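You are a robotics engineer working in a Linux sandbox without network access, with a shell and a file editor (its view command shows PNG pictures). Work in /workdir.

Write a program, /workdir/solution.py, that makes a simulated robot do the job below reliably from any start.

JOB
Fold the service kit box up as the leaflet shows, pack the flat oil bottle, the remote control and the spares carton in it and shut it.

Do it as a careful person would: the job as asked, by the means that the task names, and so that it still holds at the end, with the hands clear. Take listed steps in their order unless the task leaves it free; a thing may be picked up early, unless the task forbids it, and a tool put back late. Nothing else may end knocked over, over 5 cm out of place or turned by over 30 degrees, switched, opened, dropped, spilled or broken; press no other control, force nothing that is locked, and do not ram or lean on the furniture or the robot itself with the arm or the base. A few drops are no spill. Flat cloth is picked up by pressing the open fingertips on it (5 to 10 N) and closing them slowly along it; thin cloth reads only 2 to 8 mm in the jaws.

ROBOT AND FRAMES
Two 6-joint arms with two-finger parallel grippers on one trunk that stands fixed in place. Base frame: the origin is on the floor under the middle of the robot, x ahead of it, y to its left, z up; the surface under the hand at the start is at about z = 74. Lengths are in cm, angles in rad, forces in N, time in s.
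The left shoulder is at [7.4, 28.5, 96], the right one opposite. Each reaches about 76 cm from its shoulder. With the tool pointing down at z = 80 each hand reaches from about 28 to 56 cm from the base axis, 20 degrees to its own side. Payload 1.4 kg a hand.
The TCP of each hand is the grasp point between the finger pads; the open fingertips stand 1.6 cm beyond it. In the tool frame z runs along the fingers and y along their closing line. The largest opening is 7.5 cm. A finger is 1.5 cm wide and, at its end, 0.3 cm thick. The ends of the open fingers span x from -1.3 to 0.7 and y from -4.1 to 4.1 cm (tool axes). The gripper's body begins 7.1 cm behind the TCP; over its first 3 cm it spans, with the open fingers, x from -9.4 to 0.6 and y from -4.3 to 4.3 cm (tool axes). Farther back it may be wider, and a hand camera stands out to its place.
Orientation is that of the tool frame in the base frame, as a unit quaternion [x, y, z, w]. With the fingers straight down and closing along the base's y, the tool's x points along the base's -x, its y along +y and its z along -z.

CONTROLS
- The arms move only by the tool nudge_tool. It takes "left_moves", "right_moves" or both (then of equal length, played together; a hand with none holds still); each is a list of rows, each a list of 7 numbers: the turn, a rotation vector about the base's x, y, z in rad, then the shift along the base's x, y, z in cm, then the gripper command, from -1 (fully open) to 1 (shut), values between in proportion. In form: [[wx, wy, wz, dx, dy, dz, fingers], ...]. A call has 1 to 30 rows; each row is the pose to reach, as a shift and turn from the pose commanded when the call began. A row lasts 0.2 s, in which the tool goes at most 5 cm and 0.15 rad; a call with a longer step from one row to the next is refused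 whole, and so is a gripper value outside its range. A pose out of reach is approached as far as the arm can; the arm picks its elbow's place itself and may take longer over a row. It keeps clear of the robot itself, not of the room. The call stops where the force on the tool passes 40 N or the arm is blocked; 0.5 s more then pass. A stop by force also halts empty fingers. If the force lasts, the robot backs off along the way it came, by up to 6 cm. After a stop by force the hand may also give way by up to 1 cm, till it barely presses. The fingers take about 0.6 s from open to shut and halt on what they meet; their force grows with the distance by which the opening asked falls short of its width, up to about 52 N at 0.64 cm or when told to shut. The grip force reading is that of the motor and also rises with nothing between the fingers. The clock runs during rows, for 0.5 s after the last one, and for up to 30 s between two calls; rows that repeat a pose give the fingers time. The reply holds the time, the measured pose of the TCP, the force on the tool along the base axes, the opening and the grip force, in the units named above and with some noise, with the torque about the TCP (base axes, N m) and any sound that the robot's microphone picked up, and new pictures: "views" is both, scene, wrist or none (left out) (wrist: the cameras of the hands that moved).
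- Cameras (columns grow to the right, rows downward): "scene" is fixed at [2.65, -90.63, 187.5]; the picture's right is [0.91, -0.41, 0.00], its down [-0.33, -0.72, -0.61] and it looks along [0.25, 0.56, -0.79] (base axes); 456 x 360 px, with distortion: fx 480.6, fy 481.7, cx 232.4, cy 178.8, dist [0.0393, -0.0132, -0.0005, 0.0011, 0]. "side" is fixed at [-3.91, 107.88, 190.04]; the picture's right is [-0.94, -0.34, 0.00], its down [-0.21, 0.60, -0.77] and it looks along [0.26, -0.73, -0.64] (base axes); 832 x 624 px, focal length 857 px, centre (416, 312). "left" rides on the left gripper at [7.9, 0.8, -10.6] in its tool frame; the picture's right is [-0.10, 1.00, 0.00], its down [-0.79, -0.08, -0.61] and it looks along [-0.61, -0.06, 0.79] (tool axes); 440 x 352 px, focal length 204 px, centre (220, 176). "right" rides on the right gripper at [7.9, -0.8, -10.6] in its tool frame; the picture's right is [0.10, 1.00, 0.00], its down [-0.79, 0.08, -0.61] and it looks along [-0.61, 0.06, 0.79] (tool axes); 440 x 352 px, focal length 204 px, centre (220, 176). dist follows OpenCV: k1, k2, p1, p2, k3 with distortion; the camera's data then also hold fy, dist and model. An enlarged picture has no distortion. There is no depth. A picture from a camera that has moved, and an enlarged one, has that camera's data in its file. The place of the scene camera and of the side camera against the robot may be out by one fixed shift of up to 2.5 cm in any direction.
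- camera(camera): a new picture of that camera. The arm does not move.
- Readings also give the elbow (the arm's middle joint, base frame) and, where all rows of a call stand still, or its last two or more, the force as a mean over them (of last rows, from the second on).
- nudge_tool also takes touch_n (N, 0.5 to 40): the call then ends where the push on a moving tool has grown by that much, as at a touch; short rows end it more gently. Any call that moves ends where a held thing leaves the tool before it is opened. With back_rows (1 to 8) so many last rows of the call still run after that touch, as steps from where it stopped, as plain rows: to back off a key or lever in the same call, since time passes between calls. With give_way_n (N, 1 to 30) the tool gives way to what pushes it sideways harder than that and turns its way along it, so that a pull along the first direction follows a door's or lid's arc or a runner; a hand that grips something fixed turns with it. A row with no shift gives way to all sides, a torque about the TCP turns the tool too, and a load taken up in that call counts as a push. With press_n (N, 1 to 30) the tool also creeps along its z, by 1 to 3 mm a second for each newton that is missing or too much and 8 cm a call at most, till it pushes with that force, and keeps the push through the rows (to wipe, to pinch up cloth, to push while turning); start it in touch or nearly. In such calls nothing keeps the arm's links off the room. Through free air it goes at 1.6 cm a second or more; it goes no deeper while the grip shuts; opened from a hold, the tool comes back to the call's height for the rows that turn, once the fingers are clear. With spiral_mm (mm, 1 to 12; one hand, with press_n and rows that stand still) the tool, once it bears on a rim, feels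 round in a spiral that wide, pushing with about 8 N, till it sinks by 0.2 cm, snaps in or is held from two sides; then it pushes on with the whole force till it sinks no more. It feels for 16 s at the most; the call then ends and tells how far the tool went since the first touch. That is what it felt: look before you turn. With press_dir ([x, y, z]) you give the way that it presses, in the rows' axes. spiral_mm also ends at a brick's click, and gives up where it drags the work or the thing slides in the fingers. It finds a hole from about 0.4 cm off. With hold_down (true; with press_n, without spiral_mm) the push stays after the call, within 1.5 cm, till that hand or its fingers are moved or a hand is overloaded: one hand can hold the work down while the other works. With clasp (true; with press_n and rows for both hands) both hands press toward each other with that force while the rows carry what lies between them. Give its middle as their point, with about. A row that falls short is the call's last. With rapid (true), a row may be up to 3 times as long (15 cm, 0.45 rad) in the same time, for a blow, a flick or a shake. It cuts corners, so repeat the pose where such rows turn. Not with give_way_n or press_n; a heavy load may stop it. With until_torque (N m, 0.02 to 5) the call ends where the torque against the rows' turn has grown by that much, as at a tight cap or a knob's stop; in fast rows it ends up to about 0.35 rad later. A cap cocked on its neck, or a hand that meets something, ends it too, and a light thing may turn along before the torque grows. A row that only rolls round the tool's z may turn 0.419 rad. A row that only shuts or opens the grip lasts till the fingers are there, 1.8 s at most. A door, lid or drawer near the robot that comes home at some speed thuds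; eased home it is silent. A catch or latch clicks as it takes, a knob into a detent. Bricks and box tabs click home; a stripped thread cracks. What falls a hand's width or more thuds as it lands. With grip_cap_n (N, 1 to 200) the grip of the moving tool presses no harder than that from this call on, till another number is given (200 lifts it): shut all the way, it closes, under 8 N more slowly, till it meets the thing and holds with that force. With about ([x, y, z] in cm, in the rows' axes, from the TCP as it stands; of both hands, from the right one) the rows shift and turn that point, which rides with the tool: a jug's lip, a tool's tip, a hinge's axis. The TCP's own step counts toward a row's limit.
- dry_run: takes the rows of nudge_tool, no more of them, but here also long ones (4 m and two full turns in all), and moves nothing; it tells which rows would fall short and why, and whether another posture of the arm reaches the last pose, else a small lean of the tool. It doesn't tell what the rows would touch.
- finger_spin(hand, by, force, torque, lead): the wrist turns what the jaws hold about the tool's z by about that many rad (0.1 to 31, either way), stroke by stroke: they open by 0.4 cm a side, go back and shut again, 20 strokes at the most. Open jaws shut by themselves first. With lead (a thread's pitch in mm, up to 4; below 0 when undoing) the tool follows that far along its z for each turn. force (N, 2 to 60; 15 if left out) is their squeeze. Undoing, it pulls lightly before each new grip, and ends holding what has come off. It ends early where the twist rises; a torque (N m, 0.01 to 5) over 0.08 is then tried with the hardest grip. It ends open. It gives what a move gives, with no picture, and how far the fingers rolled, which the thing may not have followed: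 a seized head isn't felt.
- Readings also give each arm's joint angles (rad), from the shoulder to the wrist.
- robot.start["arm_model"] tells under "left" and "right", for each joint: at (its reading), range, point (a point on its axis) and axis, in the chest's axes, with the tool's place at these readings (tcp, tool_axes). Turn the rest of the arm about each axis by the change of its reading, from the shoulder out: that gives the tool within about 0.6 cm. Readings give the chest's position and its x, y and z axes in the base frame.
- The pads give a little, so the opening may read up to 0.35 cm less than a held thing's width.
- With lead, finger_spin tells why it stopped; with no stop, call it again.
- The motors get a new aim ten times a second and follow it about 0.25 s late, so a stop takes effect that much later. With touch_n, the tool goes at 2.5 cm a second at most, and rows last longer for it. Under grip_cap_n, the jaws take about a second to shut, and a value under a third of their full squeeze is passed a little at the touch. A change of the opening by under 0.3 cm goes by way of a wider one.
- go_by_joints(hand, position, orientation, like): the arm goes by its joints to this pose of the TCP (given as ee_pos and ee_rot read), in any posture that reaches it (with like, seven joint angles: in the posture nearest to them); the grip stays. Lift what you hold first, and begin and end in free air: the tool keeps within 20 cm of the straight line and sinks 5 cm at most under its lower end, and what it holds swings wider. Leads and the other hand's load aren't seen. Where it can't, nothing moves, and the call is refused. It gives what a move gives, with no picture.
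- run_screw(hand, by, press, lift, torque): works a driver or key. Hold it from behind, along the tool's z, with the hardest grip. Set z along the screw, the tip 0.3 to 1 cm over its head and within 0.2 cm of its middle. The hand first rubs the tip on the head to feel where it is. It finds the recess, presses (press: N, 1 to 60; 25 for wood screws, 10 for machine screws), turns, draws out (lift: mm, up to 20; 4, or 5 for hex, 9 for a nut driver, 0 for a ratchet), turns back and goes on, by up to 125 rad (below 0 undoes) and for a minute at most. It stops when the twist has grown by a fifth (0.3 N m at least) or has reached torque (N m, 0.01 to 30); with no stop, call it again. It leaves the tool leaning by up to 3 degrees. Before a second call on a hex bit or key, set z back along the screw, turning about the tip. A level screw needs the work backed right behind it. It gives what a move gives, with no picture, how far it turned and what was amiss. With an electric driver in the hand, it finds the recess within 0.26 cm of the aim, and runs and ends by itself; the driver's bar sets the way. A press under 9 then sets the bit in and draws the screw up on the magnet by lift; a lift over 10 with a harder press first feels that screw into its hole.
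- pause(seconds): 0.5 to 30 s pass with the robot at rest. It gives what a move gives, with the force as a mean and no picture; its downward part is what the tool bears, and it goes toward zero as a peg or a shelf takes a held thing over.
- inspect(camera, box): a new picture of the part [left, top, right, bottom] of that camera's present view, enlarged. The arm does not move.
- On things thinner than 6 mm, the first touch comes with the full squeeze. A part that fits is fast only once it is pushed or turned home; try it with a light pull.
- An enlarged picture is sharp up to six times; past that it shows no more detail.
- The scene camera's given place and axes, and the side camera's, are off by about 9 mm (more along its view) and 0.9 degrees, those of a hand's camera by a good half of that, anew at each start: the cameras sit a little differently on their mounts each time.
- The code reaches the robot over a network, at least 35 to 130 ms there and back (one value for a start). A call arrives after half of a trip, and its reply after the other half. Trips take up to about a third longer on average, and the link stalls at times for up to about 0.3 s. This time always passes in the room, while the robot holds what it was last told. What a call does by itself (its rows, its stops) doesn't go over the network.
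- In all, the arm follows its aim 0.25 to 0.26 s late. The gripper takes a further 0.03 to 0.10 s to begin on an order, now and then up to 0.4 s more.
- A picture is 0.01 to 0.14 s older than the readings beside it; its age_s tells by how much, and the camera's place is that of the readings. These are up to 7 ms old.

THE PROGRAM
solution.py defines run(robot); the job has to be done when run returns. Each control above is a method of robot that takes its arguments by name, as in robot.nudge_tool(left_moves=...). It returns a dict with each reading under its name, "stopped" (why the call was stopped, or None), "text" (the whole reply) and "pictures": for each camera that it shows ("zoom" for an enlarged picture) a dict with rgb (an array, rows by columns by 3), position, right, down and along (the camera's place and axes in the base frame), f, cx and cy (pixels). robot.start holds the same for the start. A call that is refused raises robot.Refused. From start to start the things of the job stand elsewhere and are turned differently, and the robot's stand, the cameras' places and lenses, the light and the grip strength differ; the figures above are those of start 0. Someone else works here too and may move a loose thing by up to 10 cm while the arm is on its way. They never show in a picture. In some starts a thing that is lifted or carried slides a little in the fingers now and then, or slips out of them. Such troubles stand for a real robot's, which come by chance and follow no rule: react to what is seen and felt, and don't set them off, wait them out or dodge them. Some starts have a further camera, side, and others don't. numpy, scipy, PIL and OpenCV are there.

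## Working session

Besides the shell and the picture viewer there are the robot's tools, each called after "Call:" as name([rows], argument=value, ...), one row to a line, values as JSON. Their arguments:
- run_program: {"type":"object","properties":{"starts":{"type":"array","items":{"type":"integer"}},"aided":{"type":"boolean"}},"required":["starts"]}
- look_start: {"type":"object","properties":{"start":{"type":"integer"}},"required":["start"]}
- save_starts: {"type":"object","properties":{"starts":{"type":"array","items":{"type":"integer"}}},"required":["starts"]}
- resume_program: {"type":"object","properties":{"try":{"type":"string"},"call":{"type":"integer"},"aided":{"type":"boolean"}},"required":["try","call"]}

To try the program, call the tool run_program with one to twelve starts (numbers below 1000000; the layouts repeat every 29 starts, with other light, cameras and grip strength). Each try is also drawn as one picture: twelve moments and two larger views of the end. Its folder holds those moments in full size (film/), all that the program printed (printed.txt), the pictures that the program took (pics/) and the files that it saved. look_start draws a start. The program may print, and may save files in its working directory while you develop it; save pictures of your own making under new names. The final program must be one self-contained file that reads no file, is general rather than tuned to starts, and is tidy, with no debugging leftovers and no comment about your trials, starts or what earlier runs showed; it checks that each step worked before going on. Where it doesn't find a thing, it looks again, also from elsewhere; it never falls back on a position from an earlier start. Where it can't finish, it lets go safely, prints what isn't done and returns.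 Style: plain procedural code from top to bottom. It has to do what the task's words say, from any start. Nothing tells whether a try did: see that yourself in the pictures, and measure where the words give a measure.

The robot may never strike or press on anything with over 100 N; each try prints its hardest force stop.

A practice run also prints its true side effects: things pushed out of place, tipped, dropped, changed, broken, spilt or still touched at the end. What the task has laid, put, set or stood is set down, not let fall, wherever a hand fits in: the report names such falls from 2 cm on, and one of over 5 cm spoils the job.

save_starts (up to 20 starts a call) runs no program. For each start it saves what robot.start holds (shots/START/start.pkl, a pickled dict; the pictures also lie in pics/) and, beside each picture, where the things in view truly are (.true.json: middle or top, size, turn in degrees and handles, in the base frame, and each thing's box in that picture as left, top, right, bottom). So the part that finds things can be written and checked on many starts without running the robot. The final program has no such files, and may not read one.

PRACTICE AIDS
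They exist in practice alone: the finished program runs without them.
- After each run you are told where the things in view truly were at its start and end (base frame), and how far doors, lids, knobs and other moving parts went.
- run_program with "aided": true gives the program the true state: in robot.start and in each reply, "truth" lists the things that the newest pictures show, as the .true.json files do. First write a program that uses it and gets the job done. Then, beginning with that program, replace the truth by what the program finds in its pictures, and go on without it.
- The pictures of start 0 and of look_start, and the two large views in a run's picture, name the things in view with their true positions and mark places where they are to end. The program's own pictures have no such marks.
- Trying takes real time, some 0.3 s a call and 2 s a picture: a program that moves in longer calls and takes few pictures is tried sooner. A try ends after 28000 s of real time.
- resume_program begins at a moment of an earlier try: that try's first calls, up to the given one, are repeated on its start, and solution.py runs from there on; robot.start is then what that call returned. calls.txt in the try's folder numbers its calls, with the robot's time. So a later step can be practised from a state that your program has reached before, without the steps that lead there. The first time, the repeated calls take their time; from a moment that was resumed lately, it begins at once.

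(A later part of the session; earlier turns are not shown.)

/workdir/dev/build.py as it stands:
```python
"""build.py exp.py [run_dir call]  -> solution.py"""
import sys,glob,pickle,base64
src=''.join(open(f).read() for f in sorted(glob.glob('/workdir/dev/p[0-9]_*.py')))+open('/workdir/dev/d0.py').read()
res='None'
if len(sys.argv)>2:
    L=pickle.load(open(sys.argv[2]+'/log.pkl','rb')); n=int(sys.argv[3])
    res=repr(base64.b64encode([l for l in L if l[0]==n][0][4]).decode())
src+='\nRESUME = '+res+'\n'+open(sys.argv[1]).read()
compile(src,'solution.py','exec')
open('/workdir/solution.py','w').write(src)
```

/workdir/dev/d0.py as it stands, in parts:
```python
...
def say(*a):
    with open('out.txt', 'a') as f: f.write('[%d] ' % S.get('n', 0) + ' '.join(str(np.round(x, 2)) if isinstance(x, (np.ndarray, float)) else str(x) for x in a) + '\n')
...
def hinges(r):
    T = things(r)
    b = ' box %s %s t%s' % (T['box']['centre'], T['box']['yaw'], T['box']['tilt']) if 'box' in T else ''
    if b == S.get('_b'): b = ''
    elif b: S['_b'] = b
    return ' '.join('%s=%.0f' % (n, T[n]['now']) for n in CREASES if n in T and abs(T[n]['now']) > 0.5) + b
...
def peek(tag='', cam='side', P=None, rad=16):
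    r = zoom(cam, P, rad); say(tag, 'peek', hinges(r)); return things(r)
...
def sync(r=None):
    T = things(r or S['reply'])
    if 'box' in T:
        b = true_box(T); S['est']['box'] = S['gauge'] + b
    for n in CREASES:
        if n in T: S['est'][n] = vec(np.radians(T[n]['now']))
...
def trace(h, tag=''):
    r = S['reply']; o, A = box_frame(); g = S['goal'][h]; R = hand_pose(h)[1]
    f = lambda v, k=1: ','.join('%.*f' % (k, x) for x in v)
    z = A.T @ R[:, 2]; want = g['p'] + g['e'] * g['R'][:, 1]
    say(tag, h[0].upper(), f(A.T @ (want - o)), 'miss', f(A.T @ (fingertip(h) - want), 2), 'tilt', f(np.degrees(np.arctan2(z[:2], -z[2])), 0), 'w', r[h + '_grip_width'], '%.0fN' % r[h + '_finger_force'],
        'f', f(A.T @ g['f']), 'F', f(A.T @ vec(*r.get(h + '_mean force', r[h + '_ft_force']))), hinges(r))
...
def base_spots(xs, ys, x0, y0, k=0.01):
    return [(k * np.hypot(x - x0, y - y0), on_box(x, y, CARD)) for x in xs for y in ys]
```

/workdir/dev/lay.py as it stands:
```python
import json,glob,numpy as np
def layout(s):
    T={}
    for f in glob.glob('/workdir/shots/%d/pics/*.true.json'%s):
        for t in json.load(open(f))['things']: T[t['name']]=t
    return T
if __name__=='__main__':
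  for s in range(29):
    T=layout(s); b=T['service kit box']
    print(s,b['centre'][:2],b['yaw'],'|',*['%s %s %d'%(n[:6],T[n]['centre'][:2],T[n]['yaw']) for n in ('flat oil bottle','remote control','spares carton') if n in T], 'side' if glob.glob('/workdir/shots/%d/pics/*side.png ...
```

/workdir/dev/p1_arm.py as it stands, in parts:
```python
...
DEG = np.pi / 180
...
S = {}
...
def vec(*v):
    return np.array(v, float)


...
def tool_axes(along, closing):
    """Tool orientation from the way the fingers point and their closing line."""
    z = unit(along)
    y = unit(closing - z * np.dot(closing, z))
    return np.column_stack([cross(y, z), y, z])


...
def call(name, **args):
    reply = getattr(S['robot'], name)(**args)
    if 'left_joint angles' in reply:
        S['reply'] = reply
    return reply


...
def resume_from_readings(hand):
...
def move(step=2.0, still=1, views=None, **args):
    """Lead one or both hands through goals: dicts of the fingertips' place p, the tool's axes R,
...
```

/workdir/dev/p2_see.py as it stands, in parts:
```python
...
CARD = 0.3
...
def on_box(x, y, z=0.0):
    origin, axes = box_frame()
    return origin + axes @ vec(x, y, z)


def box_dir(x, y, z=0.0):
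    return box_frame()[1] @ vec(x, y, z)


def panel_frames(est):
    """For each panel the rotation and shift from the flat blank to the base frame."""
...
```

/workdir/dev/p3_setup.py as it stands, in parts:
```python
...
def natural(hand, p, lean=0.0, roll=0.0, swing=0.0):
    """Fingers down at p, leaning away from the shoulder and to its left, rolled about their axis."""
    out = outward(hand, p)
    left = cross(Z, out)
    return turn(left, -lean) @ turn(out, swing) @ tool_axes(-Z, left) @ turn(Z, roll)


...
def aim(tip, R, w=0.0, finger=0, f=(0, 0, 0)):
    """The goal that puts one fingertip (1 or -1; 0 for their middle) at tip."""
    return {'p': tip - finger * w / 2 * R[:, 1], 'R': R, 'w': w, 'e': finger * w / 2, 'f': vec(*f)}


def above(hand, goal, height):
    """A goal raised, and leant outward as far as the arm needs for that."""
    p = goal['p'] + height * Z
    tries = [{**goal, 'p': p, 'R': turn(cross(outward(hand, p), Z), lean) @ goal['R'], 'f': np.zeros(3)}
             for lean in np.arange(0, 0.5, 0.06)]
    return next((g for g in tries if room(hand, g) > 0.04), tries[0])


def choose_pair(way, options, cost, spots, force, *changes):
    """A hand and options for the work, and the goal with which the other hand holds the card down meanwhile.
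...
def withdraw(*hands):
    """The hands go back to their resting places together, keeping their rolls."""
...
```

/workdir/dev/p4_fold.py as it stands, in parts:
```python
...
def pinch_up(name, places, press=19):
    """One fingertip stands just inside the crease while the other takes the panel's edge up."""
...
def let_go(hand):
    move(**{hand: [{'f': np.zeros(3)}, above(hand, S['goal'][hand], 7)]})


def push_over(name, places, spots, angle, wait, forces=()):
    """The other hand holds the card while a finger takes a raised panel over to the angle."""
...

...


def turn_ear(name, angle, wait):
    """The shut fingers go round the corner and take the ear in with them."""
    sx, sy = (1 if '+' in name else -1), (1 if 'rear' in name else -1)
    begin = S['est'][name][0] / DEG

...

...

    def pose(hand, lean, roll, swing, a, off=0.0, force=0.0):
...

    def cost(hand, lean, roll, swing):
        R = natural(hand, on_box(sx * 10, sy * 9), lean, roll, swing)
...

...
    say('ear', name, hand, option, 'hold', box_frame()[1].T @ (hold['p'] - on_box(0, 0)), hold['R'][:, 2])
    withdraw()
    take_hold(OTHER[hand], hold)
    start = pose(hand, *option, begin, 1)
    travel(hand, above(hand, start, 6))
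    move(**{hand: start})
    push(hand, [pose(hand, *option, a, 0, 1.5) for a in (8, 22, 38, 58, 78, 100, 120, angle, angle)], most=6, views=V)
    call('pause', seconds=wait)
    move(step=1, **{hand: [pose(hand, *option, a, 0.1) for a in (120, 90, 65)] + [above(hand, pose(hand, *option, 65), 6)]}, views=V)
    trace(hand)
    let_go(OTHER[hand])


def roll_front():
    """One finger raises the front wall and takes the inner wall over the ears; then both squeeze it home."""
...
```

Call:
resume_program(try="026_start7", call=88, aided=true)

```text
start 7: the program ran to its end; ended at 340 s after 55 calls; force stops 0; side effects: kit box is still touched; kit box left front ear is still touched; picture: runs/035_start7/film.png
truly, at the start (base frame, cm): service kit box middle [41.3, -7.9, 74.1], turned -10.0 degrees; flat oil bottle middle [42.3, -39.9, 75.0], turned 101.0 degrees; service kit box inside top [41.3, -7.7, 74.3], turned -10.0 degrees; remote control middle [30.0, -34.9, 74.8], turned -107.0 degrees; spares carton middle [30.3, 27.5, 75.0], turned -177.0 degrees; service kit box left back ear middle [30.9, 4.7, 74.1], turned to 0.0 degrees (shut 90.0, open 0.0); service kit box inner wall middle [38.4, -23.6, 74.1], turned to -0.0 degrees (shut 90.0, open 0.0); service kit box wall top middle [38.9, -21.0, 74.1], turned to -0.0 degrees (shut 90.0, open 0.0); service kit box front wall middle [39.4, -18.3, 74.1], turned to -0.0 degrees (shut 90.0, open 0.0); service kit box left side middle [28.9, -5.6, 74.1], turned to 0.0 degrees (shut 90.0, open 0.0); service kit box left front ear middle [27.0, -16.2, 74.1], turned to -0.0 degrees (shut 90.0, open 0.0); service kit box left lid wing middle [33.7, 14.8, 74.1], turned to 0.0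 degrees (shut 90.0, open 0.0); service kit box back wall middle [43.2, 2.5, 74.1], turned to -0.0 degrees (shut 90.0, open 0.0); service kit box right front ear middle [51.7, -20.7, 74.1], turned to -0.0 degrees (shut 90.0, open 0.0); service kit box lid middle [45.0, 12.4, 74.1], turned to 0.0 degrees (shut 90.0, open 0.0); service kit box right side middle [53.7, -10.1, 74.1], turned to 0.0 degrees (shut 90.0, open 0.0)
truly, at the end (base frame, cm): service kit box middle [41.2, -8.0, 74.2], turned -11.0 degrees; flat oil bottle middle [42.3, -39.9, 75.0], turned 101.0 degrees; service kit box inside top [41.3, -7.9, 74.3], turned -11.0 degrees; remote control middle [30.0, -34.9, 74.8], turned -107.0 degrees; spares carton middle [30.3, 27.5, 75.0], turned -177.0 degrees; service kit box left front ear middle [30.6, -16.7, 76.5], turned to 21.5 degrees (shut 90.0, open 0.0); service kit box back wall middle [43.3, 2.3, 74.1], turned to 0.3 degrees (shut 90.0, open 0.0); service kit box wall top middle [38.7, -21.1, 74.1], turned to 0.5 degrees (shut 90.0, open 0.0); service kit box front wall middle [39.2, -18.4, 74.2], turned to -0.8 degrees (shut 90.0, open 0.0); service kit box left side middle [31.5, -6.1, 76.6], turned to 96.8 degrees (shut 90.0, open 0.0); service kit box inner wall middle [38.1, -23.8, 74.1], turned to 0.2 degrees (shut 90.0, open 0.0); service kit box right side middle [51.4, -10.0, 76.6], turned to 84.4 degrees (shut 90.0, open 0.0); service kit box left back ear middle [32.9, 4.2, 76.6], turned to -13.8 degrees (shut 90.0, open 0.0); service kit box right front ear middle [47.0, -17.8, 76.9], turned to 77.0 degrees (shut 90.0, open 0.0); service kit box right back ear middle [54.4, -0.1, 76.4], turned to -22.6 degrees (shut 90.0, open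 0.0); service kit box lid middle [45.2, 12.2, 74.2], turned to -0.1 degrees (shut 90.0, open 0.0)
truly, parts that move: service kit box left back ear turns from 90 (shut) to 0 (open) degrees: 0 at the start, -13.9 to 0 on the way, -13.8 at the end; service kit box inner wall turns from 90 (shut) to 0 (open) degrees: -0 at the start, -0 to 0.2 on the way, 0.2 at the end; service kit box wall top turns from 90 (shut) to 0 (open) degrees: -0 at the start, -0 to 0.5 on the way, 0.5 at the end; service kit box front wall turns from 90 (shut) to 0 (open) degrees: -0 at the start, -0.9 to 0.1 on the way, -0.8 at the end; service kit box left side turns from 90 (shut) to 0 (open) degrees: 0 at the start, 0 to 96.9 on the way, 96.8 at the end; service kit box left front ear turns from 90 (shut) to 0 (open) degrees: -0 at the start, -14 to 21.5 on the way, 21.5 at the end; service kit box left lid wing turns from 90 (shut) to 0 (open) degrees: 0 at the start, 0 to 0.1 on the way, 0.1 at the end; service kit box back wall turns from 90 (shut) to 0 (open) degrees: -0 at the start, -0 to 0.3 on the way, 0.3 at the end
```

```bash
cd /workdir; cat runs/035*/out.txt | sed 's/ w 0.0 4.N//; s/tilt [-0-9,]* //' | cut -c1-180
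```

```text
[89] side+=79 side-=88 ear-=-14 rear-=-14 box [41.2, -8.0, 74.1] -11.0 t0
[89] push side+ right (-3, -0.2, np.float64(0.4500000000000003), -1) hold [-4.   3.   0.3] [-0.14 -0.21 -0.97]
[93]  L -4.0,3.0,0.3 miss 0.08,0.09,-0.16 f 0.0,0.0,-22.0 F -0.4,0.5,25.1 side+=79 side-=88 ear-=-14 rear-=-14
[100]  R 11.2,-3.0,3.5 miss -1.76,-0.24,-0.45 w 6.5 1N f -5.0,-0.0,0.0 F 2.0,0.6,-0.4 side+=108 side-=88 ear-=-14 rear-=-14
[101]  R 9.5,-3.0,3.5 miss -1.75,-0.23,-0.31 w 6.5 1N f -5.5,0.0,-1.3 F 3.6,-0.6,0.4 side+=131 side-=88 ear-=-14 rear-=-14
[102]  R 8.7,-3.0,3.3 miss -1.15,-0.23,-0.19 w 6.5 1N f -5.0,-0.0,-2.6 F 5.7,-0.3,3.2 side+=135 ear+=-1 rear+=-1 side-=88 ear-=-14 rear-=-14
[103]  R 7.8,-3.0,2.6 miss -0.37,-0.12,0.27 w 6.48 1N f -3.1,0.1,-4.2 F 3.6,0.4,5.3 side+=136 ear+=-3 rear+=-3 side-=88 ear-=-14 rear-=-14
[104]  R 7.8,-3.0,2.6 miss -0.31,-0.09,0.33 w 6.48 1N f -2.7,0.3,-5.0 F 2.1,-2.3,5.1 side+=136 ear+=-3 rear+=-3 side-=88 ear-=-14 rear-=-14
[105]  R 7.6,-3.0,2.5 miss -0.32,-0.14,0.40 w 6.5 1N f -5.1,0.0,-6.1 F 5.2,-0.0,6.6 side+=139 ear+=-9 rear+=-9 side-=88 ear-=-14 rear-=-14
[106]  R 7.5,-3.0,2.3 miss -0.21,-0.11,0.44 w 6.5 2N f -6.5,-0.0,-8.9 F 5.9,-0.1,9.1 side+=142 ear+=-17 rear+=-17 side-=88 ear-=-14 rear-=-14
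[107]  R 7.3,-3.0,2.1 miss -0.28,-0.12,0.41 w 6.5 2N f -6.9,-0.0,-11.0 F 5.8,-0.1,12.0 side+=146 ear+=-26 rear+=-26 side-=88 ear-=-14 rear-=-14
[108]  L -4.0,3.0,0.3 miss 0.01,0.03,-0.20 f 0.0,0.0,-22.0 F -1.0,0.7,26.0 side+=151 ear+=-47 rear+=-47 side-=88 ear-=-14 rear-=-14
[109]  R 12.8,-3.0,9.3 miss 0.21,0.15,0.33 w 6.48 0N f 0.0,0.0,0.0 F -3.0,-1.2,-0.4 side+=90 ear+=-23 rear+=-23 side-=88 ear-=-14 rear-=-14
[111] side+=90 ear+=-23 rear+=-23 side-=88 ear-=-14 rear-=-14
[111] ear ear+ right (0, np.float64(1.8000000000000005), 0.2) hold [0.  0.  0.3] [ 0.17 -0.18 -0.97]
[119]  R 10.0,-12.9,1.8 miss -0.59,0.60,0.01 f -1.5,0.2,0.0 F 0.8,0.0,0.1 side+=91 ear+=18 rear+=-23 side-=88 ear-=-14 rear-=-14
[120]  R 8.7,-12.3,2.2 miss 0.00,0.20,0.07 f -0.9,-0.2,0.2 F 2.6,0.5,-0.4 side+=91 ear+=27 rear+=-23 side-=88 ear-=-14 rear-=-14
[121]  R 7.8,-11.5,2.5 miss 0.14,0.17,0.01 f -0.7,-0.1,0.2 F 3.7,0.3,-0.3 side+=91 ear+=45 rear+=-23 side-=88 ear-=-14 rear-=-14
[122]  R 7.1,-10.4,3.0 miss 0.27,0.17,0.03 f -0.5,0.0,0.3 F 2.7,-0.3,-0.3 side+=91 ear+=64 rear+=-23 side-=88 ear-=-14 rear-=-14
[123]  R 6.5,-9.2,3.0 miss 0.24,0.07,0.09 f -0.2,-0.0,0.5 F 2.1,0.1,-0.8 side+=91 ear+=85 rear+=-23 side-=88 ear-=-14 rear-=-14
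[124]  R 6.2,-7.8,3.0 miss 0.45,0.19,0.41 f 0.2,-0.0,0.4 F -1.9,-1.4,0.1 side+=86 ear+=109 rear+=-23 side-=88 ear-=-14 rear-=-14
[125]  R 6.4,-6.5,3.0 miss 0.34,0.07,0.06 f 0.5,-0.1,-0.4 F -1.5,-0.6,0.7 side+=87 ear+=124 rear+=-23 side-=88 ear-=-14 rear-=-14
[126]  R 6.8,-5.7,3.0 miss 0.39,0.04,0.08 f 0.6,-0.4,-0.4 F -1.7,-1.4,0.8 side+=86 ear+=134 rear+=-23 side-=88 ear-=-14 rear-=-14
[127]  R 6.8,-5.7,3.0 miss 0.22,0.07,0.02 f 0.3,-0.4,-0.5 F -1.4,-1.0,0.0 side+=86 ear+=134 rear+=-23 side-=88 ear-=-14 rear-=-14
[129]  R 6.9,-10.0,9.0 miss 0.24,0.38,0.11 f 0.0,0.0,0.0 F 0.0,0.4,0.2 side+=84 ear+=77 rear+=-23 side-=88 ear-=-14 rear-=-14
[130] ear ear- right (0.3, np.float64(-0.8999999999999999), 0.2) hold [0.  2.  0.3] [-0.   -0.34 -0.94]
[138]  R -10.1,-13.0,1.8 miss 0.91,0.50,0.10 f 1.5,0.2,0.1 F -1.9,-0.8,-0.3 side+=84 ear+=77 rear+=-23 side-=92 ear-=14 rear-=-14 box [41.2, -8.1, 74.1] -11.0 t0
[139]  R -8.9,-12.4,2.2 miss 0.07,0.01,-0.10 f 0.5,0.1,1.7 F -1.6,-0.5,-0.1 side+=84 ear+=77 rear+=-23 side-=95 ear-=18 rear-=-14
[140]  R -8.0,-11.6,2.6 miss -0.75,-0.61,-0.39 f 0.0,0.3,2.7 F -2.1,-2.6,0.8 side+=84 ear+=77 rear+=-23 side-=95 ear-=21 rear-=-14
[141]  R -7.3,-10.4,3.1 miss -1.69,-1.58,-0.63 f -0.2,0.8,3.8 F -3.3,-4.4,-1.6 side+=84 ear+=77 rear+=-23 side-=95 ear-=21 rear-=-14
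[142]  R -6.6,-9.3,3.2 miss -2.21,-2.67,-0.64 f 0.3,2.2,3.8 F -4.9,-8.2,3.1 front=-1 side+=84 ear+=77 rear+=-23 side-=97 ear-=21 rear-=-14 box [41.2, -8.1, 74.2] -11.0 t0
[143] Traceback (most recent call last):
  File "solution.py", line 978, in run
    main(robot)
    ~~~~^^^^^^^
  File "solution.py", line 1020, in main
    turn_ear(name,135,3)
    ~~~~~~~~^^^^^^^^^^^^
  File "solution.py", line 876, in turn_ear
    push(hand, [pose(hand, *option, a, 0, 1.5) for a in (8, 24, 40, 58, 78, 100, 120, angle, angle)], most=6, views=V)
    ~~~~^^^^^^^^^^^^^^^^^^^^^^^^^^^^^^^^^^^^^^^^^^^^^^^^^^^^^^^^^^^^^^^^^^^^^^^^^^^^^^^^^^^^^^^^^^^^^^^^^^^^^^^^^^^^^^
  File "solution.py", line 731, in push
    raise Trouble('the %s hand lost its touch' % hand)
<run_path>.Trouble: the right hand lost its touch
```

```bash
cd /workdir && python3 - <<'EOF'
s=open('dev/p4_fold.py').read()
a=s.index("    def lead(R, normal, depth):"); b=s.index("    say('ear'")
s=s[:a]+'''    frame = lambda a: panel_frames({**S['est'], name: vec(a * DEG)})[name]
    frames = {a: frame(a) for a in (begin, 8, 22, 38, 58, 65, 78, 90, 100, 120, angle)}

    def touch(R, a):
        """The fingertips' place on the blank, and from there to the point of the fingers that meets the ear."""
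        share = np.clip(a / 70, 0, 1)
        place = vec(sx * (11.3 + 1.7 * share), sy * (13.1 - 1.4 * share), 0)
        points = SHUT @ R.T @ frames[a][0]
        points = points[(np.abs(place + points)[:, :2] < (14.85, 13.8)).all(1)]
        return place, points[points[:, 2].argmax()]

    def pose(hand, lean, roll, swing, a, off=0.0, force=0.0):
        R, (axes, origin) = natural(hand, on_box(sx * 10, sy * 9), lean, roll, swing), frames[a]
        place, lead = touch(R, a)
        return aim(origin + axes @ (place - (CARD / 2 + lead[2] + off) * Z), R, f=force * axes[:, 2])

    def cost(hand, lean, roll, swing):
        R = natural(hand, on_box(sx * 10, sy * 9), lean, roll, swing)
        high = max(abs(sum(touch(R, a))[0]) - 10.15 for a in (8, 22, 38))
        return 0.15 * (lean ** 2 + swing ** 2) + 0.3 * max(high - 2.3, 0) + 0.08 * touch(R, angle)[1][2]

    hand, option, hold = choose_pair(lambda hand, *o: [pose(hand, *o, begin, 1), pose(hand, *o, 58), pose(hand, *o, angle)],
                                     ((-0.15, 0.05, 0.25, 0.45, 0.65), np.arange(-1.8, 1.9, 0.3), (-0.5, -0.25, 0, 0.25, 0.5)), cost,
                                     base_spots(-sx * vec(-4, 0, 4), -sy * vec(-2, 2, 6), 0, 0, 0.005), 20)
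    say('high', [round(abs(sum(touch(pose(hand, *option, 8)['R'], a))[0]) - 10.15, 1) for a in (8, 22, 38)], touch(pose(hand, *option, 8)['R'], angle)[1])
'''+s[b:]
s=s.replace("(8, 24, 40, 58, 78, 100, 120, angle, angle)","(8, 22, 38, 58, 78, 100, 120, angle, angle)").replace("(angle - 25, 90, 65)","(120, 90, 65)")
s=s.replace("def turn_ear(","""# Points on the shut fingers, from their tips in tool axes.
SHUT = np.array([(x, side * np.interp(h, (0, 3, 7), (0.25, 0.7, 2.3)), -h) for h in np.arange(0, 7, 0.25)
                 for x in np.linspace(0.5, -0.5 - 0.87 * h, 5) for side in (1, -1)])


def turn_ear(""")
open('dev/p4_fold.py','w').write(s)
EOF
cat > dev/e26.py <<'EOF'
def main(robot):
    sync(call('camera',camera='side')); say(hinges(S['reply']))
    let_go('left')
    for name in ('ear-','rear+','rear-'):
        turn_ear(name,135,3)
        sync()
    sync(call('camera',camera='side')); say(hinges(S['reply']))
    pinch_up('inner', (-2, 0, 2)); sync()
    push_over('front', (-2,0,2), base_spots((-3,0,3),(-1,1,3,5),0,0), 92, 1); sync()
    roll_front()
    withdraw(); peek()
EOF
python3 dev/build.py dev/e26.py runs/035_start7 129 && python3 dev/mock.py 7 runs/035_start7 129
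```

```text
[130] side+=84 ear+=77 rear+=-23 side-=88 ear-=-14 rear-=-14 box [41.2, -8.0, 74.1] -11.0 t0
[131] high [np.float64(1.9), np.float64(2.4), np.float64(2.3)] [-0.12  0.14  0.53]
[131] ear ear- right (0.25, np.float64(1.8000000000000005), 0.25) hold [-0.   6.   0.3] [ 0.04 -0.03 -1.  ]
[149] high [np.float64(1.7), np.float64(2.2), np.float64(2.3)] [ 0.16 -0.46  0.27]
[149] ear rear+ left (0.65, np.float64(-1.2), -0.5) hold [-0.  -2.   0.3] [ 0.04  0.03 -1.  ]
[167] high [np.float64(1.7), np.float64(2.0), np.float64(2.0)] [-0.07 -0.21  0.52]
[167] ear rear- left (0.25, np.float64(-1.5), -0.25) hold [-0.  -2.   0.3] [ 0.04  0.03 -1.  ]
[186] 
[186] pinch inner right (0, np.float64(-1.1102230246251565e-16), -1)
[194] push front right (0, -0.2, np.float64(1.1102230246251565e-16), -1) hold [-3.   5.   0.3] [-0.13 -0.21 -0.97]
[211] roll right (0, np.float64(-1.1102230246251565e-16), -1) hold [-3.   7.   0.3] [ 0.04 -0.03 -1.  ]
[230]  peek 
[235]  peek 
 cpu 7.8 sim 212 calls 98
```

Call:
resume_program(try="035_start7", call=129, aided=true)

```text
start 7: the program ran to its end; ended at 514 s after 103 calls; force stops 0; side effects: kit box is still touched; kit box front is still touched; kit box inner is still touched; picture: runs/036_start7/film.png
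truly, at the start (base frame, cm): service kit box middle [41.3, -7.9, 74.1], turned -10.0 degrees; flat oil bottle middle [42.3, -39.9, 75.0], turned 101.0 degrees; service kit box inside top [41.3, -7.7, 74.3], turned -10.0 degrees; remote control middle [30.0, -34.9, 74.8], turned -107.0 degrees; spares carton middle [30.3, 27.5, 75.0], turned -177.0 degrees; service kit box left back ear middle [30.9, 4.7, 74.1], turned to 0.0 degrees (shut 90.0, open 0.0); service kit box inner wall middle [38.4, -23.6, 74.1], turned to -0.0 degrees (shut 90.0, open 0.0); service kit box wall top middle [38.9, -21.0, 74.1], turned to -0.0 degrees (shut 90.0, open 0.0); service kit box front wall middle [39.4, -18.3, 74.1], turned to -0.0 degrees (shut 90.0, open 0.0); service kit box left side middle [28.9, -5.6, 74.1], turned to 0.0 degrees (shut 90.0, open 0.0); service kit box left front ear middle [27.0, -16.2, 74.1], turned to -0.0 degrees (shut 90.0, open 0.0); service kit box left lid wing middle [33.7, 14.8, 74.1], turned to 0.0 degrees (shut 90.0, open 0.0); service kit box back wall middle [43.2, 2.5, 74.1], turned to -0.0 degrees (shut 90.0, open 0.0); service kit box right front ear middle [51.7, -20.7, 74.1], turned to -0.0 degrees (shut 90.0, open 0.0); service kit box lid middle [45.0, 12.4, 74.1], turned to 0.0 degrees (shut 90.0, open 0.0); service kit box right side middle [53.7, -10.1, 74.1], turned to 0.0 degrees (shut 90.0, open 0.0)
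truly, at the end (base frame, cm): service kit box middle [41.3, -8.1, 74.1], turned -11.0 degrees; flat oil bottle middle [42.3, -39.9, 75.0], turned 101.0 degrees; service kit box inside top [41.3, -8.0, 74.3], turned -11.0 degrees; remote control middle [30.0, -34.9, 74.8], turned -107.0 degrees; spares carton middle [30.3, 27.5, 75.0], turned -177.0 degrees; service kit box inner wall middle [40.0, -14.7, 77.7], turned to 136.1 degrees (shut 90.0, open 0.0); service kit box front wall middle [39.7, -16.2, 76.6], turned to 89.3 degrees (shut 90.0, open 0.0); service kit box wall top middle [39.7, -16.1, 79.3], turned to 8.0 degrees (shut 90.0, open 0.0); service kit box left back ear middle [35.5, 1.6, 76.6], turned to 76.3 degrees (shut 90.0, open 0.0); service kit box back wall middle [43.3, 2.3, 74.2], turned to 0.1 degrees (shut 90.0, open 0.0); service kit box left front ear middle [32.6, -14.4, 76.6], turned to 89.6 degrees (shut 90.0, open 0.0); service kit box right front ear middle [46.9, -17.2, 76.6], turned to 89.6 degrees (shut 90.0, open 0.0); service kit box left side middle [31.3, -6.2, 76.6], turned to 89.5 degrees (shut 90.0, open 0.0); service kit box right back ear middle [50.2, -1.4, 76.6], turned to 80.0 degrees (shut 90.0, open 0.0); service kit box right side middle [51.2, -10.1, 76.6], turned to 89.5 degrees (shut 90.0, open 0.0); service kit box lid middle [45.2, 12.1, 74.2], turned to -0.1 degrees (shut 90.0, open 0.0)
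truly, parts that move: service kit box left back ear turns from 90 (shut) to 0 (open) degrees: 0 at the start, -13.9 to 132.9 on the way, 76.3 at the end; service kit box inner wall turns from 90 (shut) to 0 (open) degrees: -0 at the start, -0 to 137.4 on the way, 136.1 at the end; service kit box wall top turns from 90 (shut) to 0 (open) degrees: -0 at the start, -1.2 to 14.3 on the way, 8 at the end; service kit box front wall turns from 90 (shut) to 0 (open) degrees: -0 at the start, -0.2 to 89.6 on the way, 89.3 at the end; service kit box left side turns from 90 (shut) to 0 (open) degrees: 0 at the start, 0 to 89.5 on the way, 89.5 at the end; service kit box left front ear turns from 90 (shut) to 0 (open) degrees: -0 at the start, -14 to 135.8 on the way, 89.6 at the end; service kit box left lid wing turns from 90 (shut) to 0 (open) degrees: 0 at the start, 0 to 0.1 on the way, 0.1 at the end; service kit box back wall turns from 90 (shut) to 0 (open) degrees: -0 at the start, -0 to 0.2 on the way, 0.1 at the end
```

```bash
cd /workdir; cat runs/036*/out.txt | sed 's/ w 0.0 4.N//; s/tilt [-0-9,]* //' | cut -c1-180
```

```text
[130] side+=84 ear+=77 rear+=-23 side-=88 ear-=-14 rear-=-14 box [41.2, -8.0, 74.1] -11.0 t0
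[131] high [np.float64(1.9), np.float64(2.4), np.float64(2.3)] [-0.12  0.14  0.53]
[131] ear ear- right (0.25, np.float64(1.8000000000000005), 0.25) hold [-0.   6.   0.3] [ 0.04 -0.03 -1.  ]
[138]  R -10.3,-13.0,1.5 miss 1.09,0.42,0.07 f 1.5,0.2,0.1 F -1.8,0.1,-0.3 side+=84 ear+=77 rear+=-23 side-=88 ear-=20 rear-=-14 box [41.2, -8.1, 74.1] -11.0 t0
[139]  R -9.0,-12.5,1.9 miss 0.33,0.12,-0.09 f 0.7,-0.8,1.5 F -1.6,-0.3,0.3 side+=84 ear+=77 rear+=-23 side-=87 ear-=25 rear-=-14
[140]  R -7.8,-11.7,2.3 miss -0.10,0.06,-0.03 f 0.2,-1.2,2.7 F -2.3,-0.5,0.2 side+=84 ear+=77 rear+=-23 side-=87 ear-=37 rear-=-14
[141]  R -7.1,-10.5,2.8 miss -0.33,-0.00,-0.12 f -0.1,-1.1,3.0 F -1.5,-1.9,-0.2 side+=84 ear+=77 rear+=-23 side-=87 ear-=56 rear-=-14
[142]  R -6.6,-9.3,3.2 miss -0.19,0.11,0.08 f -0.4,-1.3,3.5 F -0.9,-0.9,-0.3 side+=84 ear+=77 rear+=-23 side-=86 ear-=81 rear-=-14
[143]  R -6.3,-7.8,3.2 miss -0.36,0.00,0.11 f -0.8,-1.4,3.3 F -0.3,-1.5,0.6 side+=84 ear+=77 rear+=-23 side-=85 ear-=104 rear-=-14
[144]  R -6.6,-6.4,3.2 miss -0.12,0.09,0.15 f -0.9,-1.3,2.6 F -0.8,-1.6,0.8 side+=84 ear+=77 rear+=-23 side-=81 ear-=122 rear-=-14
[145]  R -7.1,-5.6,3.1 miss -0.35,-0.09,-0.11 f -1.1,-1.4,2.0 F 1.5,-1.1,-0.5 side+=84 ear+=77 rear+=-23 side-=78 ear-=136 rear-=-14 box [41.2, -8.0, 74.1] -11.0 t0
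[146]  R -7.1,-5.6,3.1 miss -0.23,-0.03,-0.09 f -0.9,-1.5,2.3 F 0.0,-1.2,0.4 side+=84 ear+=77 rear+=-23 side-=78 ear-=136 rear-=-14
[148]  R -6.9,-10.1,9.0 miss 0.35,0.21,0.06 f 0.0,0.0,0.0 F 1.0,0.4,-1.0 side+=84 ear+=77 rear+=-23 side-=78 ear-=78 rear-=-14
[149] high [np.float64(1.7), np.float64(2.2), np.float64(2.3)] [ 0.16 -0.46  0.27]
[149] ear rear+ left (0.65, np.float64(-1.2), -0.5) hold [-0.  -2.   0.3] [ 0.04  0.03 -1.  ]
[156]  L 10.6,13.0,1.5 miss -0.75,-0.03,-0.98 f -1.5,-0.2,0.1 F 2.2,0.4,-1.8 side+=85 ear+=77 rear+=12 side-=78 ear-=78
[157]  L 9.3,12.6,1.9 miss -0.46,0.13,-0.56 f -1.1,-0.3,1.0 F 3.0,-0.2,-1.3 side+=85 ear+=77 rear+=22 side-=78 ear-=78
[158]  L 8.1,11.8,2.4 miss 0.16,0.04,0.07 f -0.6,-0.7,1.4 F 2.2,0.2,-0.4 side+=85 ear+=77 rear+=34 side-=78 ear-=78
[159]  L 7.3,10.6,3.0 miss 0.44,0.04,0.43 f -0.4,-1.1,1.3 F 2.9,1.6,-0.4 side+=92 ear+=77 rear+=47 side-=78 ear-=78
[160]  L 6.8,9.2,3.3 miss 0.22,-0.11,0.20 f -0.1,-1.5,0.9 F 3.2,1.7,-1.1 side+=92 ear+=77 rear+=75 side-=78 ear-=78
[161]  L 6.5,7.6,3.4 miss 0.15,-0.10,0.21 f 0.2,-1.2,0.8 F 1.8,0.1,-0.8 side+=89 ear+=77 rear+=102 side-=78 ear-=78
[162]  L 6.9,6.2,3.3 miss 0.72,-0.00,0.65 f 0.6,-1.0,0.7 F -3.0,1.5,0.8 side+=81 ear+=77 rear+=123 side-=78 ear-=78
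[163]  L 7.4,5.4,3.3 miss 0.55,0.20,0.43 f 0.5,-0.8,0.2 F -2.6,2.3,0.5 side+=80 ear+=77 rear+=138 side-=78 ear-=78 rear-=-14
[164]  L 7.4,5.4,3.3 miss 0.41,0.01,0.29 f 0.3,-1.2,-0.2 F -2.0,0.8,0.1 side+=80 ear+=77 rear+=139 side-=78 ear-=78 rear-=-14
[166]  L 7.1,10.1,9.2 miss 0.17,0.32,-0.53 f 0.0,0.0,0.0 F -0.6,0.3,-1.0 side+=81 ear+=77 rear+=80 side-=78 ear-=78
[167] high [np.float64(1.3), np.float64(1.5), np.float64(2.3)] [-0.15 -0.05  0.54]
[167] ear rear- left (0.45, np.float64(-1.8), -0.25) hold [-0.  -2.   0.3] [ 0.04  0.03 -1.  ]
[174]  L -10.3,13.0,1.5 miss 0.91,0.23,0.13 f 1.5,-0.2,0.3 F -2.7,-0.1,0.5 side+=81 ear+=77 rear+=80 side-=78 ear-=78 rear-=18
[175]  L -9.1,12.5,2.1 miss 0.13,0.03,-0.04 f 0.7,-0.9,0.4 F -1.9,1.1,-0.3 side+=81 ear+=77 rear+=80 side-=80 ear-=78 rear-=25
[176]  L -8.2,11.7,2.7 miss -0.15,-0.12,-0.05 f 0.2,-1.1,0.7 F -1.0,0.7,0.4 side+=81 ear+=77 rear+=80 side-=80 ear-=78 rear-=38
[177]  L -7.6,10.5,3.3 miss -0.20,-0.06,-0.14 f -0.1,-1.1,0.9 F -1.4,0.7,-0.2 side+=81 ear+=77 rear+=80 side-=80 ear-=78 rear-=57
[178]  L -7.1,9.3,3.7 miss -0.12,-0.21,0.10 f -0.6,-0.9,1.3 F -0.8,1.6,0.7 side+=81 ear+=77 rear+=80 side-=80 ear-=78 rear-=78
[179]  L -6.9,7.8,3.7 miss -0.39,-0.15,-0.10 f -1.1,-0.6,1.1 F -1.2,2.3,1.4 side+=81 ear+=77 rear+=80 side-=80 ear-=78 rear-=99
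[180]  L -7.1,6.4,3.7 miss -0.31,0.00,-0.22 f -1.3,-0.1,1.2 F -0.0,1.2,0.0 side+=81 ear+=77 rear+=80 side-=80 ear-=78 rear-=118
[181]  L -7.6,5.6,3.6 miss -0.29,0.07,-0.25 f -1.5,0.4,1.6 F 0.6,1.1,0.0 side+=81 ear+=77 rear+=80 side-=78 ear-=78 rear-=132
[182]  L -7.6,5.6,3.6 miss -0.38,0.11,-0.35 f -1.5,0.6,1.9 F 1.3,-0.5,-0.2 side+=81 ear+=77 rear+=80 side-=78 ear-=78 rear-=133
[184]  L -7.4,10.1,9.5 miss 0.21,0.20,-0.27 f 0.0,0.0,0.0 F -0.4,-0.6,-0.2 side+=81 ear+=77 rear+=80 side-=78 ear-=78 rear-=76
[186] side+=81 ear+=77 rear+=80 side-=78 ear-=78 rear-=76
[186] pinch inner right (0, np.float64(-1.1102230246251565e-16), -1)
[193]  R 0.0,-14.4,0.2 miss 0.33,-0.25,0.01 w 5.76 0N f 0.0,0.0,-19.0 F 0.3,2.5,20.6 side+=81 ear+=77 rear+=80 side-=78 ear-=78 rear-=76
[194]  R 0.0,-14.0,0.2 miss 0.16,-0.53,-0.19 w 4.76 14N f 0.0,0.0,-19.0 F -1.9,-1.2,19.3 side+=81 ear+=77 rear+=80 side-=78 ear-=78 rear-=76 box [41.2, -8.3, 74.2] -11.0 t0
[195]  R 0.0,-13.2,0.3 miss 0.10,-0.42,-0.14 w 4.28 12N f 0.0,0.0,-19.0 F -0.5,-1.4,16.8 top=8 inner=24 side+=84 ear+=80 rear+=80 side-=78 ear-=78 rear-=76 box [41.2, -8.3, 74.1] -
[197]  R 0.0,-13.2,7.3 miss -0.07,-0.12,0.15 w 5.98 0N f 0.0,0.0,0.0 F 1.1,0.9,-0.6 top=-1 inner=6 side+=87 ear+=77 rear+=80 side-=78 ear-=78 rear-=76 box [41.2, -8.2, 74.2] -11.0 
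[197] push front right (0, -0.2, np.float64(1.1102230246251565e-16), -1) hold [-3.   5.   0.3] [-0.13 -0.21 -0.97]
[201]  L -3.0,5.0,0.3 miss 0.04,-0.04,-0.20 f 0.0,0.0,-22.0 F -0.1,-0.6,25.5 top=-1 side+=87 ear+=77 rear+=80 side-=78 ear-=78 rear-=76 box [41.2, -8.2, 74.1] -11.0 t0
[207]  R -0.0,-18.9,0.0 miss -0.02,0.00,-0.12 w 6.48 0N f 0.0,0.0,-2.5 F 0.4,0.1,3.9 top=-1 inner=6 side+=87 ear+=77 rear+=80 side-=78 ear-=78 rear-=76
[208]  R -0.0,-18.2,-0.1 miss -0.15,0.04,-0.05 w 6.52 3N f -0.0,5.0,0.0 F -0.8,-5.9,0.5 top=-1 inner=6 side+=87 ear+=77 rear+=80 side-=78 ear-=78 rear-=76
[209]  R -0.0,-17.3,4.0 miss -0.23,0.69,0.06 w 6.52 3N f -0.0,8.1,-0.6 F -1.8,-5.6,0.1 front=14 top=13 inner=21 side+=87 ear+=77 rear+=80 side-=78 ear-=78 rear-=76
[210]  R -0.0,-16.0,6.2 miss -0.21,0.89,-0.11 w 6.5 2N f 0.0,6.6,-1.7 F -0.8,-5.7,0.1 front=27 top=14 inner=22 side+=86 ear+=78 rear+=80 side-=78 ear-=78 rear-=76 box [41.2, -8.1, 
[211]  R 0.0,-13.7,7.8 miss -0.19,0.34,-0.25 w 6.5 1N f 0.3,3.5,-1.0 F -0.7,-3.0,0.1 front=44 top=11 inner=19 side+=84 ear+=80 rear+=80 side-=78 ear-=78 rear-=76
[212]  R -0.0,-11.0,8.6 miss -0.14,-0.43,0.16 w 6.48 1N f 0.5,1.7,0.6 F -1.5,-2.7,1.2 front=58 top=10 inner=18 side+=82 ear+=83 rear+=80 side-=78 ear-=81 rear-=76
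[213]  R -0.0,-8.0,8.8 miss -0.05,0.25,0.36 w 6.48 0N f 0.5,2.5,0.8 F -4.0,-2.7,-0.1 front=83 top=8 inner=16 side+=82 ear+=88 rear+=80 side-=78 ear-=88 rear-=76
[214]  R -0.0,-8.0,8.8 miss -0.07,0.24,0.34 w 6.48 0N f 0.6,2.3,-0.2 F -2.2,-2.6,1.7 front=83 top=8 inner=16 side+=82 ear+=88 rear+=80 side-=78 ear-=88 rear-=76
[215]  L -3.0,5.0,0.3 miss 0.07,-0.09,-0.16 f 0.0,0.0,-22.0 F -0.3,-0.0,25.8 front=83 top=8 inner=16 side+=82 ear+=88 rear+=80 side-=78 ear-=88 rear-=76
[216]  R -0.0,-16.9,12.2 miss -0.09,-0.11,-0.05 w 6.48 0N f 0.0,0.0,0.0 F -0.2,0.6,-1.3 front=44 top=1 inner=9 side+=82 ear+=78 rear+=80 side-=78 ear-=78 rear-=76
[217] roll right (0, np.float64(-1.1102230246251565e-16), -1) hold [-3.   5.   0.3] [-0.13 -0.21 -0.97]
[221]  L -3.0,5.0,0.3 miss 0.10,0.00,-0.18 f 0.0,0.0,-22.0 F 0.5,0.6,26.0 front=44 top=1 side+=82 ear+=78 rear+=80 side-=78 ear-=78 rear-=76
[223]  R 0.0,-15.1,5.8 miss -0.14,-0.62,0.74 w 5.52 0N f 0.0,0.0,0.0 F -0.7,-5.0,5.5 front=36 top=3 inner=11 side+=82 ear+=77 rear+=80 side-=78 ear-=78 rear-=76
[224]  R 0.0,-13.6,5.8 miss -0.12,-1.41,0.68 w 5.52 0N f 0.0,0.0,0.0 F -1.1,-9.0,8.1 front=25 top=14 inner=29 side+=82 ear+=77 rear+=80 side-=78 ear-=78 rear-=76 box [41.3, -8.1, 7
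[225]  R -0.0,-10.2,7.7 miss -0.18,2.10,0.95 w 5.54 0N f 0.3,6.3,-4.3 F -1.7,-0.9,3.2 front=68 top=12 inner=43 side+=80 ear+=84 rear+=80 side-=78 ear-=84 rear-=76
[226]  R -0.0,-7.5,8.1 miss -0.14,1.73,0.39 w 5.54 0N f 0.7,4.2,-5.3 F -2.9,-0.8,3.7 front=84 top=11 inner=42 side+=80 ear+=88 rear+=80 side-=78 ear-=88 rear-=76
[227]  R -0.0,-5.9,7.9 miss -0.09,0.94,-0.25 w 5.54 1N f 1.0,2.1,-7.7 F -4.3,0.0,4.5 front=85 top=13 inner=52 side+=80 ear+=88 rear+=80 side-=78 ear-=88 rear-=76
[228]  R -0.0,-4.5,6.7 miss -0.00,-0.77,-0.87 w 5.54 1N f 1.2,-1.2,-8.5 F -2.7,0.1,3.6 front=76 top=12 inner=87 side+=80 ear+=86 rear+=80 side-=78 ear-=87 rear-=76
[229]  R -0.0,-4.1,5.2 miss 0.12,-0.69,-1.09 w 5.56 1N f 1.1,-1.3,-8.4 F -0.7,0.8,3.7 front=82 top=11 inner=106 side+=85 ear+=88 rear+=80 side-=85 ear-=88 rear-=76
[230]  R -0.0,-4.4,3.7 miss 0.21,-0.53,-1.04 w 4.14 2N f 0.8,-1.3,-7.0 F -0.7,2.1,2.5 front=87 top=11 inner=121 side+=88 ear+=89 rear+=80 side-=88 ear-=89 rear-=76
[231]  R 0.0,-4.8,2.8 miss 0.13,-0.23,-0.69 w 3.72 17N f 0.4,-0.5,-4.5 F -0.0,2.3,3.0 front=86 top=5 inner=127 side+=88 ear+=89 rear+=80 side-=88 ear-=89 rear-=76
[232] STOP stopped in row 3 (right hand): the held thing left the tool; the commanded pose is now the measured one
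[232] Traceback (most recent call last):
  File "solution.py", line 990, in run
    main(robot)
    ~~~~^^^^^^^
  File "solution.py", line 1036, in main
    roll_front()
    ~~~~~~~~~~^^
  File "solution.py", line 923, in roll_front
    push(hand, goals[1:], views=V)
    ~~~~^^^^^^^^^^^^^^^^^^^^^^^^^^
  File "solution.py", line 726, in push
    raise Trouble('the %s hand was stopped while pushing' % hand)
<run_path>.Trouble: the right hand was stopped while pushing
```

```bash
cd /workdir && cat > dev/e27.py <<'EOF'
def main(robot):
    resume_from_readings('right')
    trace('right')
    R = S['goal']['right']['R']; R = tool_axes(-Z, R[:,1]*vec(1,1,0))
    for w, z in ((2.0, 2.4), (1.3, 2.4), (0.6, 2.4), (0, 2.4)):
        move(still=3, right={'p': on_box(0, -8.3 + max(w, 1) / 2, z), 'R': R, 'w': w, 'e': 0, 'f': box_dir(0, 2, -2)}, views=V); trace('right')
    for f in (8, 16):
        move(still=3, right={'f': box_dir(0, 2, -f)}, views=V); trace('right')
    peek()
    move(still=2, right={'w': 3, 'f': np.zeros(3)}, views=V); trace('right')
    move(right=above('right', S['goal']['right'], 8), views=V); trace('right')
    peek()
EOF
python3 dev/build.py dev/e27.py runs/036_start7 232
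```

```text
(no output)
```

Call:
resume_program(try="036_start7", call=232, aided=true)

```text
start 7: the program ran to its end; ended at 528 s after 10 calls; force stops 0; side effects: none; picture: runs/037_start7/film.png
truly, at the start (base frame, cm): service kit box middle [41.3, -7.9, 74.1], turned -10.0 degrees; flat oil bottle middle [42.3, -39.9, 75.0], turned 101.0 degrees; service kit box inside top [41.3, -7.7, 74.3], turned -10.0 degrees; remote control middle [30.0, -34.9, 74.8], turned -107.0 degrees; spares carton middle [30.3, 27.5, 75.0], turned -177.0 degrees; service kit box left back ear middle [30.9, 4.7, 74.1], turned to 0.0 degrees (shut 90.0, open 0.0); service kit box inner wall middle [38.4, -23.6, 74.1], turned to -0.0 degrees (shut 90.0, open 0.0); service kit box wall top middle [38.9, -21.0, 74.1], turned to -0.0 degrees (shut 90.0, open 0.0); service kit box front wall middle [39.4, -18.3, 74.1], turned to -0.0 degrees (shut 90.0, open 0.0); service kit box left side middle [28.9, -5.6, 74.1], turned to 0.0 degrees (shut 90.0, open 0.0); service kit box left front ear middle [27.0, -16.2, 74.1], turned to -0.0 degrees (shut 90.0, open 0.0); service kit box left lid wing middle [33.7, 14.8, 74.1], turned to 0.0 degrees (shut 90.0, open 0.0); service kit box back wall middle [43.2, 2.5, 74.1], turned to -0.0 degrees (shut 90.0, open 0.0); service kit box right front ear middle [51.7, -20.7, 74.1], turned to -0.0 degrees (shut 90.0, open 0.0); service kit box lid middle [45.0, 12.4, 74.1], turned to 0.0 degrees (shut 90.0, open 0.0); service kit box right side middle [53.7, -10.1, 74.1], turned to 0.0 degrees (shut 90.0, open 0.0)
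truly, at the end (base frame, cm): service kit box middle [41.2, -8.8, 74.1], turned -11.0 degrees; flat oil bottle middle [42.3, -39.9, 75.0], turned 101.0 degrees; service kit box inside top [41.2, -8.6, 74.3], turned -11.0 degrees; remote control middle [30.0, -34.9, 74.8], turned -107.0 degrees; spares carton middle [30.3, 27.5, 75.0], turned -177.0 degrees; service kit box left back ear middle [35.2, 1.0, 76.6], turned to 76.0 degrees (shut 90.0, open 0.0); service kit box back wall middle [43.1, 1.6, 74.2], turned to 0.0 degrees (shut 90.0, open 0.0); service kit box inner wall middle [39.5, -17.6, 79.5], turned to 75.0 degrees (shut 90.0, open 0.0); service kit box wall top middle [39.1, -19.7, 78.3], turned to 30.3 degrees (shut 90.0, open 0.0); service kit box left side middle [31.1, -6.9, 76.6], turned to 87.7 degrees (shut 90.0, open 0.0); service kit box right back ear middle [50.1, -2.0, 76.6], turned to 79.7 degrees (shut 90.0, open 0.0); service kit box front wall middle [39.4, -18.2, 76.1], turned to 51.9 degrees (shut 90.0, open 0.0); service kit box right front ear middle [46.8, -17.9, 76.6], turned to 87.2 degrees (shut 90.0, open 0.0); service kit box left front ear middle [32.5, -15.3, 76.7], turned to 85.5 degrees (shut 90.0, open 0.0); service kit box right side middle [51.1, -10.6, 76.6], turned to 89.9 degrees (shut 90.0, open 0.0); service kit box lid middle [45.0, 11.5, 74.2], turned to -0.0 degrees (shut 90.0, open 0.0)
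truly, parts that move: service kit box left back ear turns from 90 (shut) to 0 (open) degrees: 0 at the start, -13.8 to 132.9 on the way, 76 at the end; service kit box inner wall turns from 90 (shut) to 0 (open) degrees: -0 at the start, -0 to 137.4 on the way, 75 at the end; service kit box wall top turns from 90 (shut) to 0 (open) degrees: -0 at the start, -1.2 to 57 on the way, 30.3 at the end; service kit box front wall turns from 90 (shut) to 0 (open) degrees: -0 at the start, -0.2 to 90.7 on the way, 51.9 at the end; service kit box left side turns from 90 (shut) to 0 (open) degrees: 0 at the start, 0 to 90.2 on the way, 87.7 at the end; service kit box left front ear turns from 90 (shut) to 0 (open) degrees: -0 at the start, -13.9 to 135.8 on the way, 85.5 at the end; service kit box left lid wing turns from 90 (shut) to 0 (open) degrees: 0 at the start, 0 to 0.1 on the way, 0.1 at the end; service kit box back wall turns from 90 (shut) to 0 (open) degrees: -0 at the start, -0.7 to 0.3 on the way, 0 at the end
```

```bash
cd /workdir; cat runs/037*/out.txt | sed 's/ w 0.0 4.N//; s/tilt [-0-9,]* //' | cut -c1-200
```

```text
[232]  R 0.0,-5.6,1.9 miss 0.00,0.00,0.00 w 2.92 8N f 0.0,0.0,0.0 F -1.3,-1.6,3.3 front=90 top=8 inner=137 side+=90 ear+=90 rear+=80 side-=90 ear-=90 rear-=76 box [41.3, -8.1, 74.1] -11.0 t0
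[233] STOP stopped in row 4 (right hand): the held thing left the tool; the commanded pose is now the measured one
[233]  R -0.1,-7.4,1.8 miss 0.00,0.00,0.00 w 2.0 2N f 0.0,0.0,0.0 F -2.0,-4.8,0.4 front=90 top=27 inner=132 side+=90 ear+=90 rear+=80 side-=90 ear-=90 rear-=76 box [41.3, -8.2, 74.1] -11.0 t0
[234]  R -0.0,-7.7,2.4 miss -0.13,0.36,-0.60 w 1.4 16N f -0.0,2.0,-2.0 F -0.6,-1.5,-1.0 front=91 top=38 inner=129 side+=90 ear+=90 rear+=80 side-=90 ear-=90 rear-=76 box [41.3, -7.9, 74.2] -11.0 t0
[235]  R -0.0,-7.8,2.4 miss -0.07,0.33,-0.57 w 0.9 33N f -0.0,2.0,-2.0 F 1.3,0.1,-1.5 front=91 top=52 inner=125 side+=90 ear+=90 rear+=80 side-=90 ear-=90 rear-=76
[236]  R -0.0,-7.8,2.4 miss -0.03,0.13,-0.62 w 0.8 59N f -0.0,2.0,-2.0 F 0.5,0.5,-2.8 front=91 top=56 inner=123 side+=90 ear+=90 rear+=80 side-=90 ear-=90 rear-=76
[237]  R -0.0,-7.8,2.4 miss -0.00,0.20,-0.57 w 0.8 59N f -0.0,2.0,-8.0 F 3.3,0.9,4.3 front=91 top=57 inner=122 back=-1 side+=90 ear+=90 rear+=80 side-=90 ear-=90 rear-=76
[238]  R -0.0,-7.8,2.4 miss 0.01,0.24,-0.48 w 0.8 59N f -0.0,2.0,-16.0 F 1.5,0.3,14.2 front=91 top=57 inner=122 back=-1 side+=90 ear+=90 rear+=80 side-=90 ear-=90 rear-=76
[239]  peek front=91 top=57 inner=122 back=-1 side+=90 ear+=90 rear+=80 side-=90 ear-=90 rear-=76
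[240]  R -0.0,-7.8,2.4 miss -0.01,-0.03,-0.04 w 3.04 2N f 0.0,0.0,0.0 F -0.4,0.3,-1.1 front=86 top=38 inner=106 side+=90 ear+=89 rear+=80 side-=90 ear-=89 rear-=76 box [41.1, -8.7, 74.2] -11.0 t0
[241]  R -0.0,-7.8,10.4 miss 0.18,-0.27,0.08 w 2.98 0N f 0.0,0.0,0.0 F 0.9,-0.0,-0.1 front=52 top=30 inner=75 side+=90 ear+=87 rear+=80 side-=88 ear-=86 rear-=76 box [41.2, -8.8, 74.1] -11.0 t0
[242]  peek front=52 top=30 inner=75 side+=90 ear+=87 rear+=80 side-=88 ear-=86 rear-=76
```

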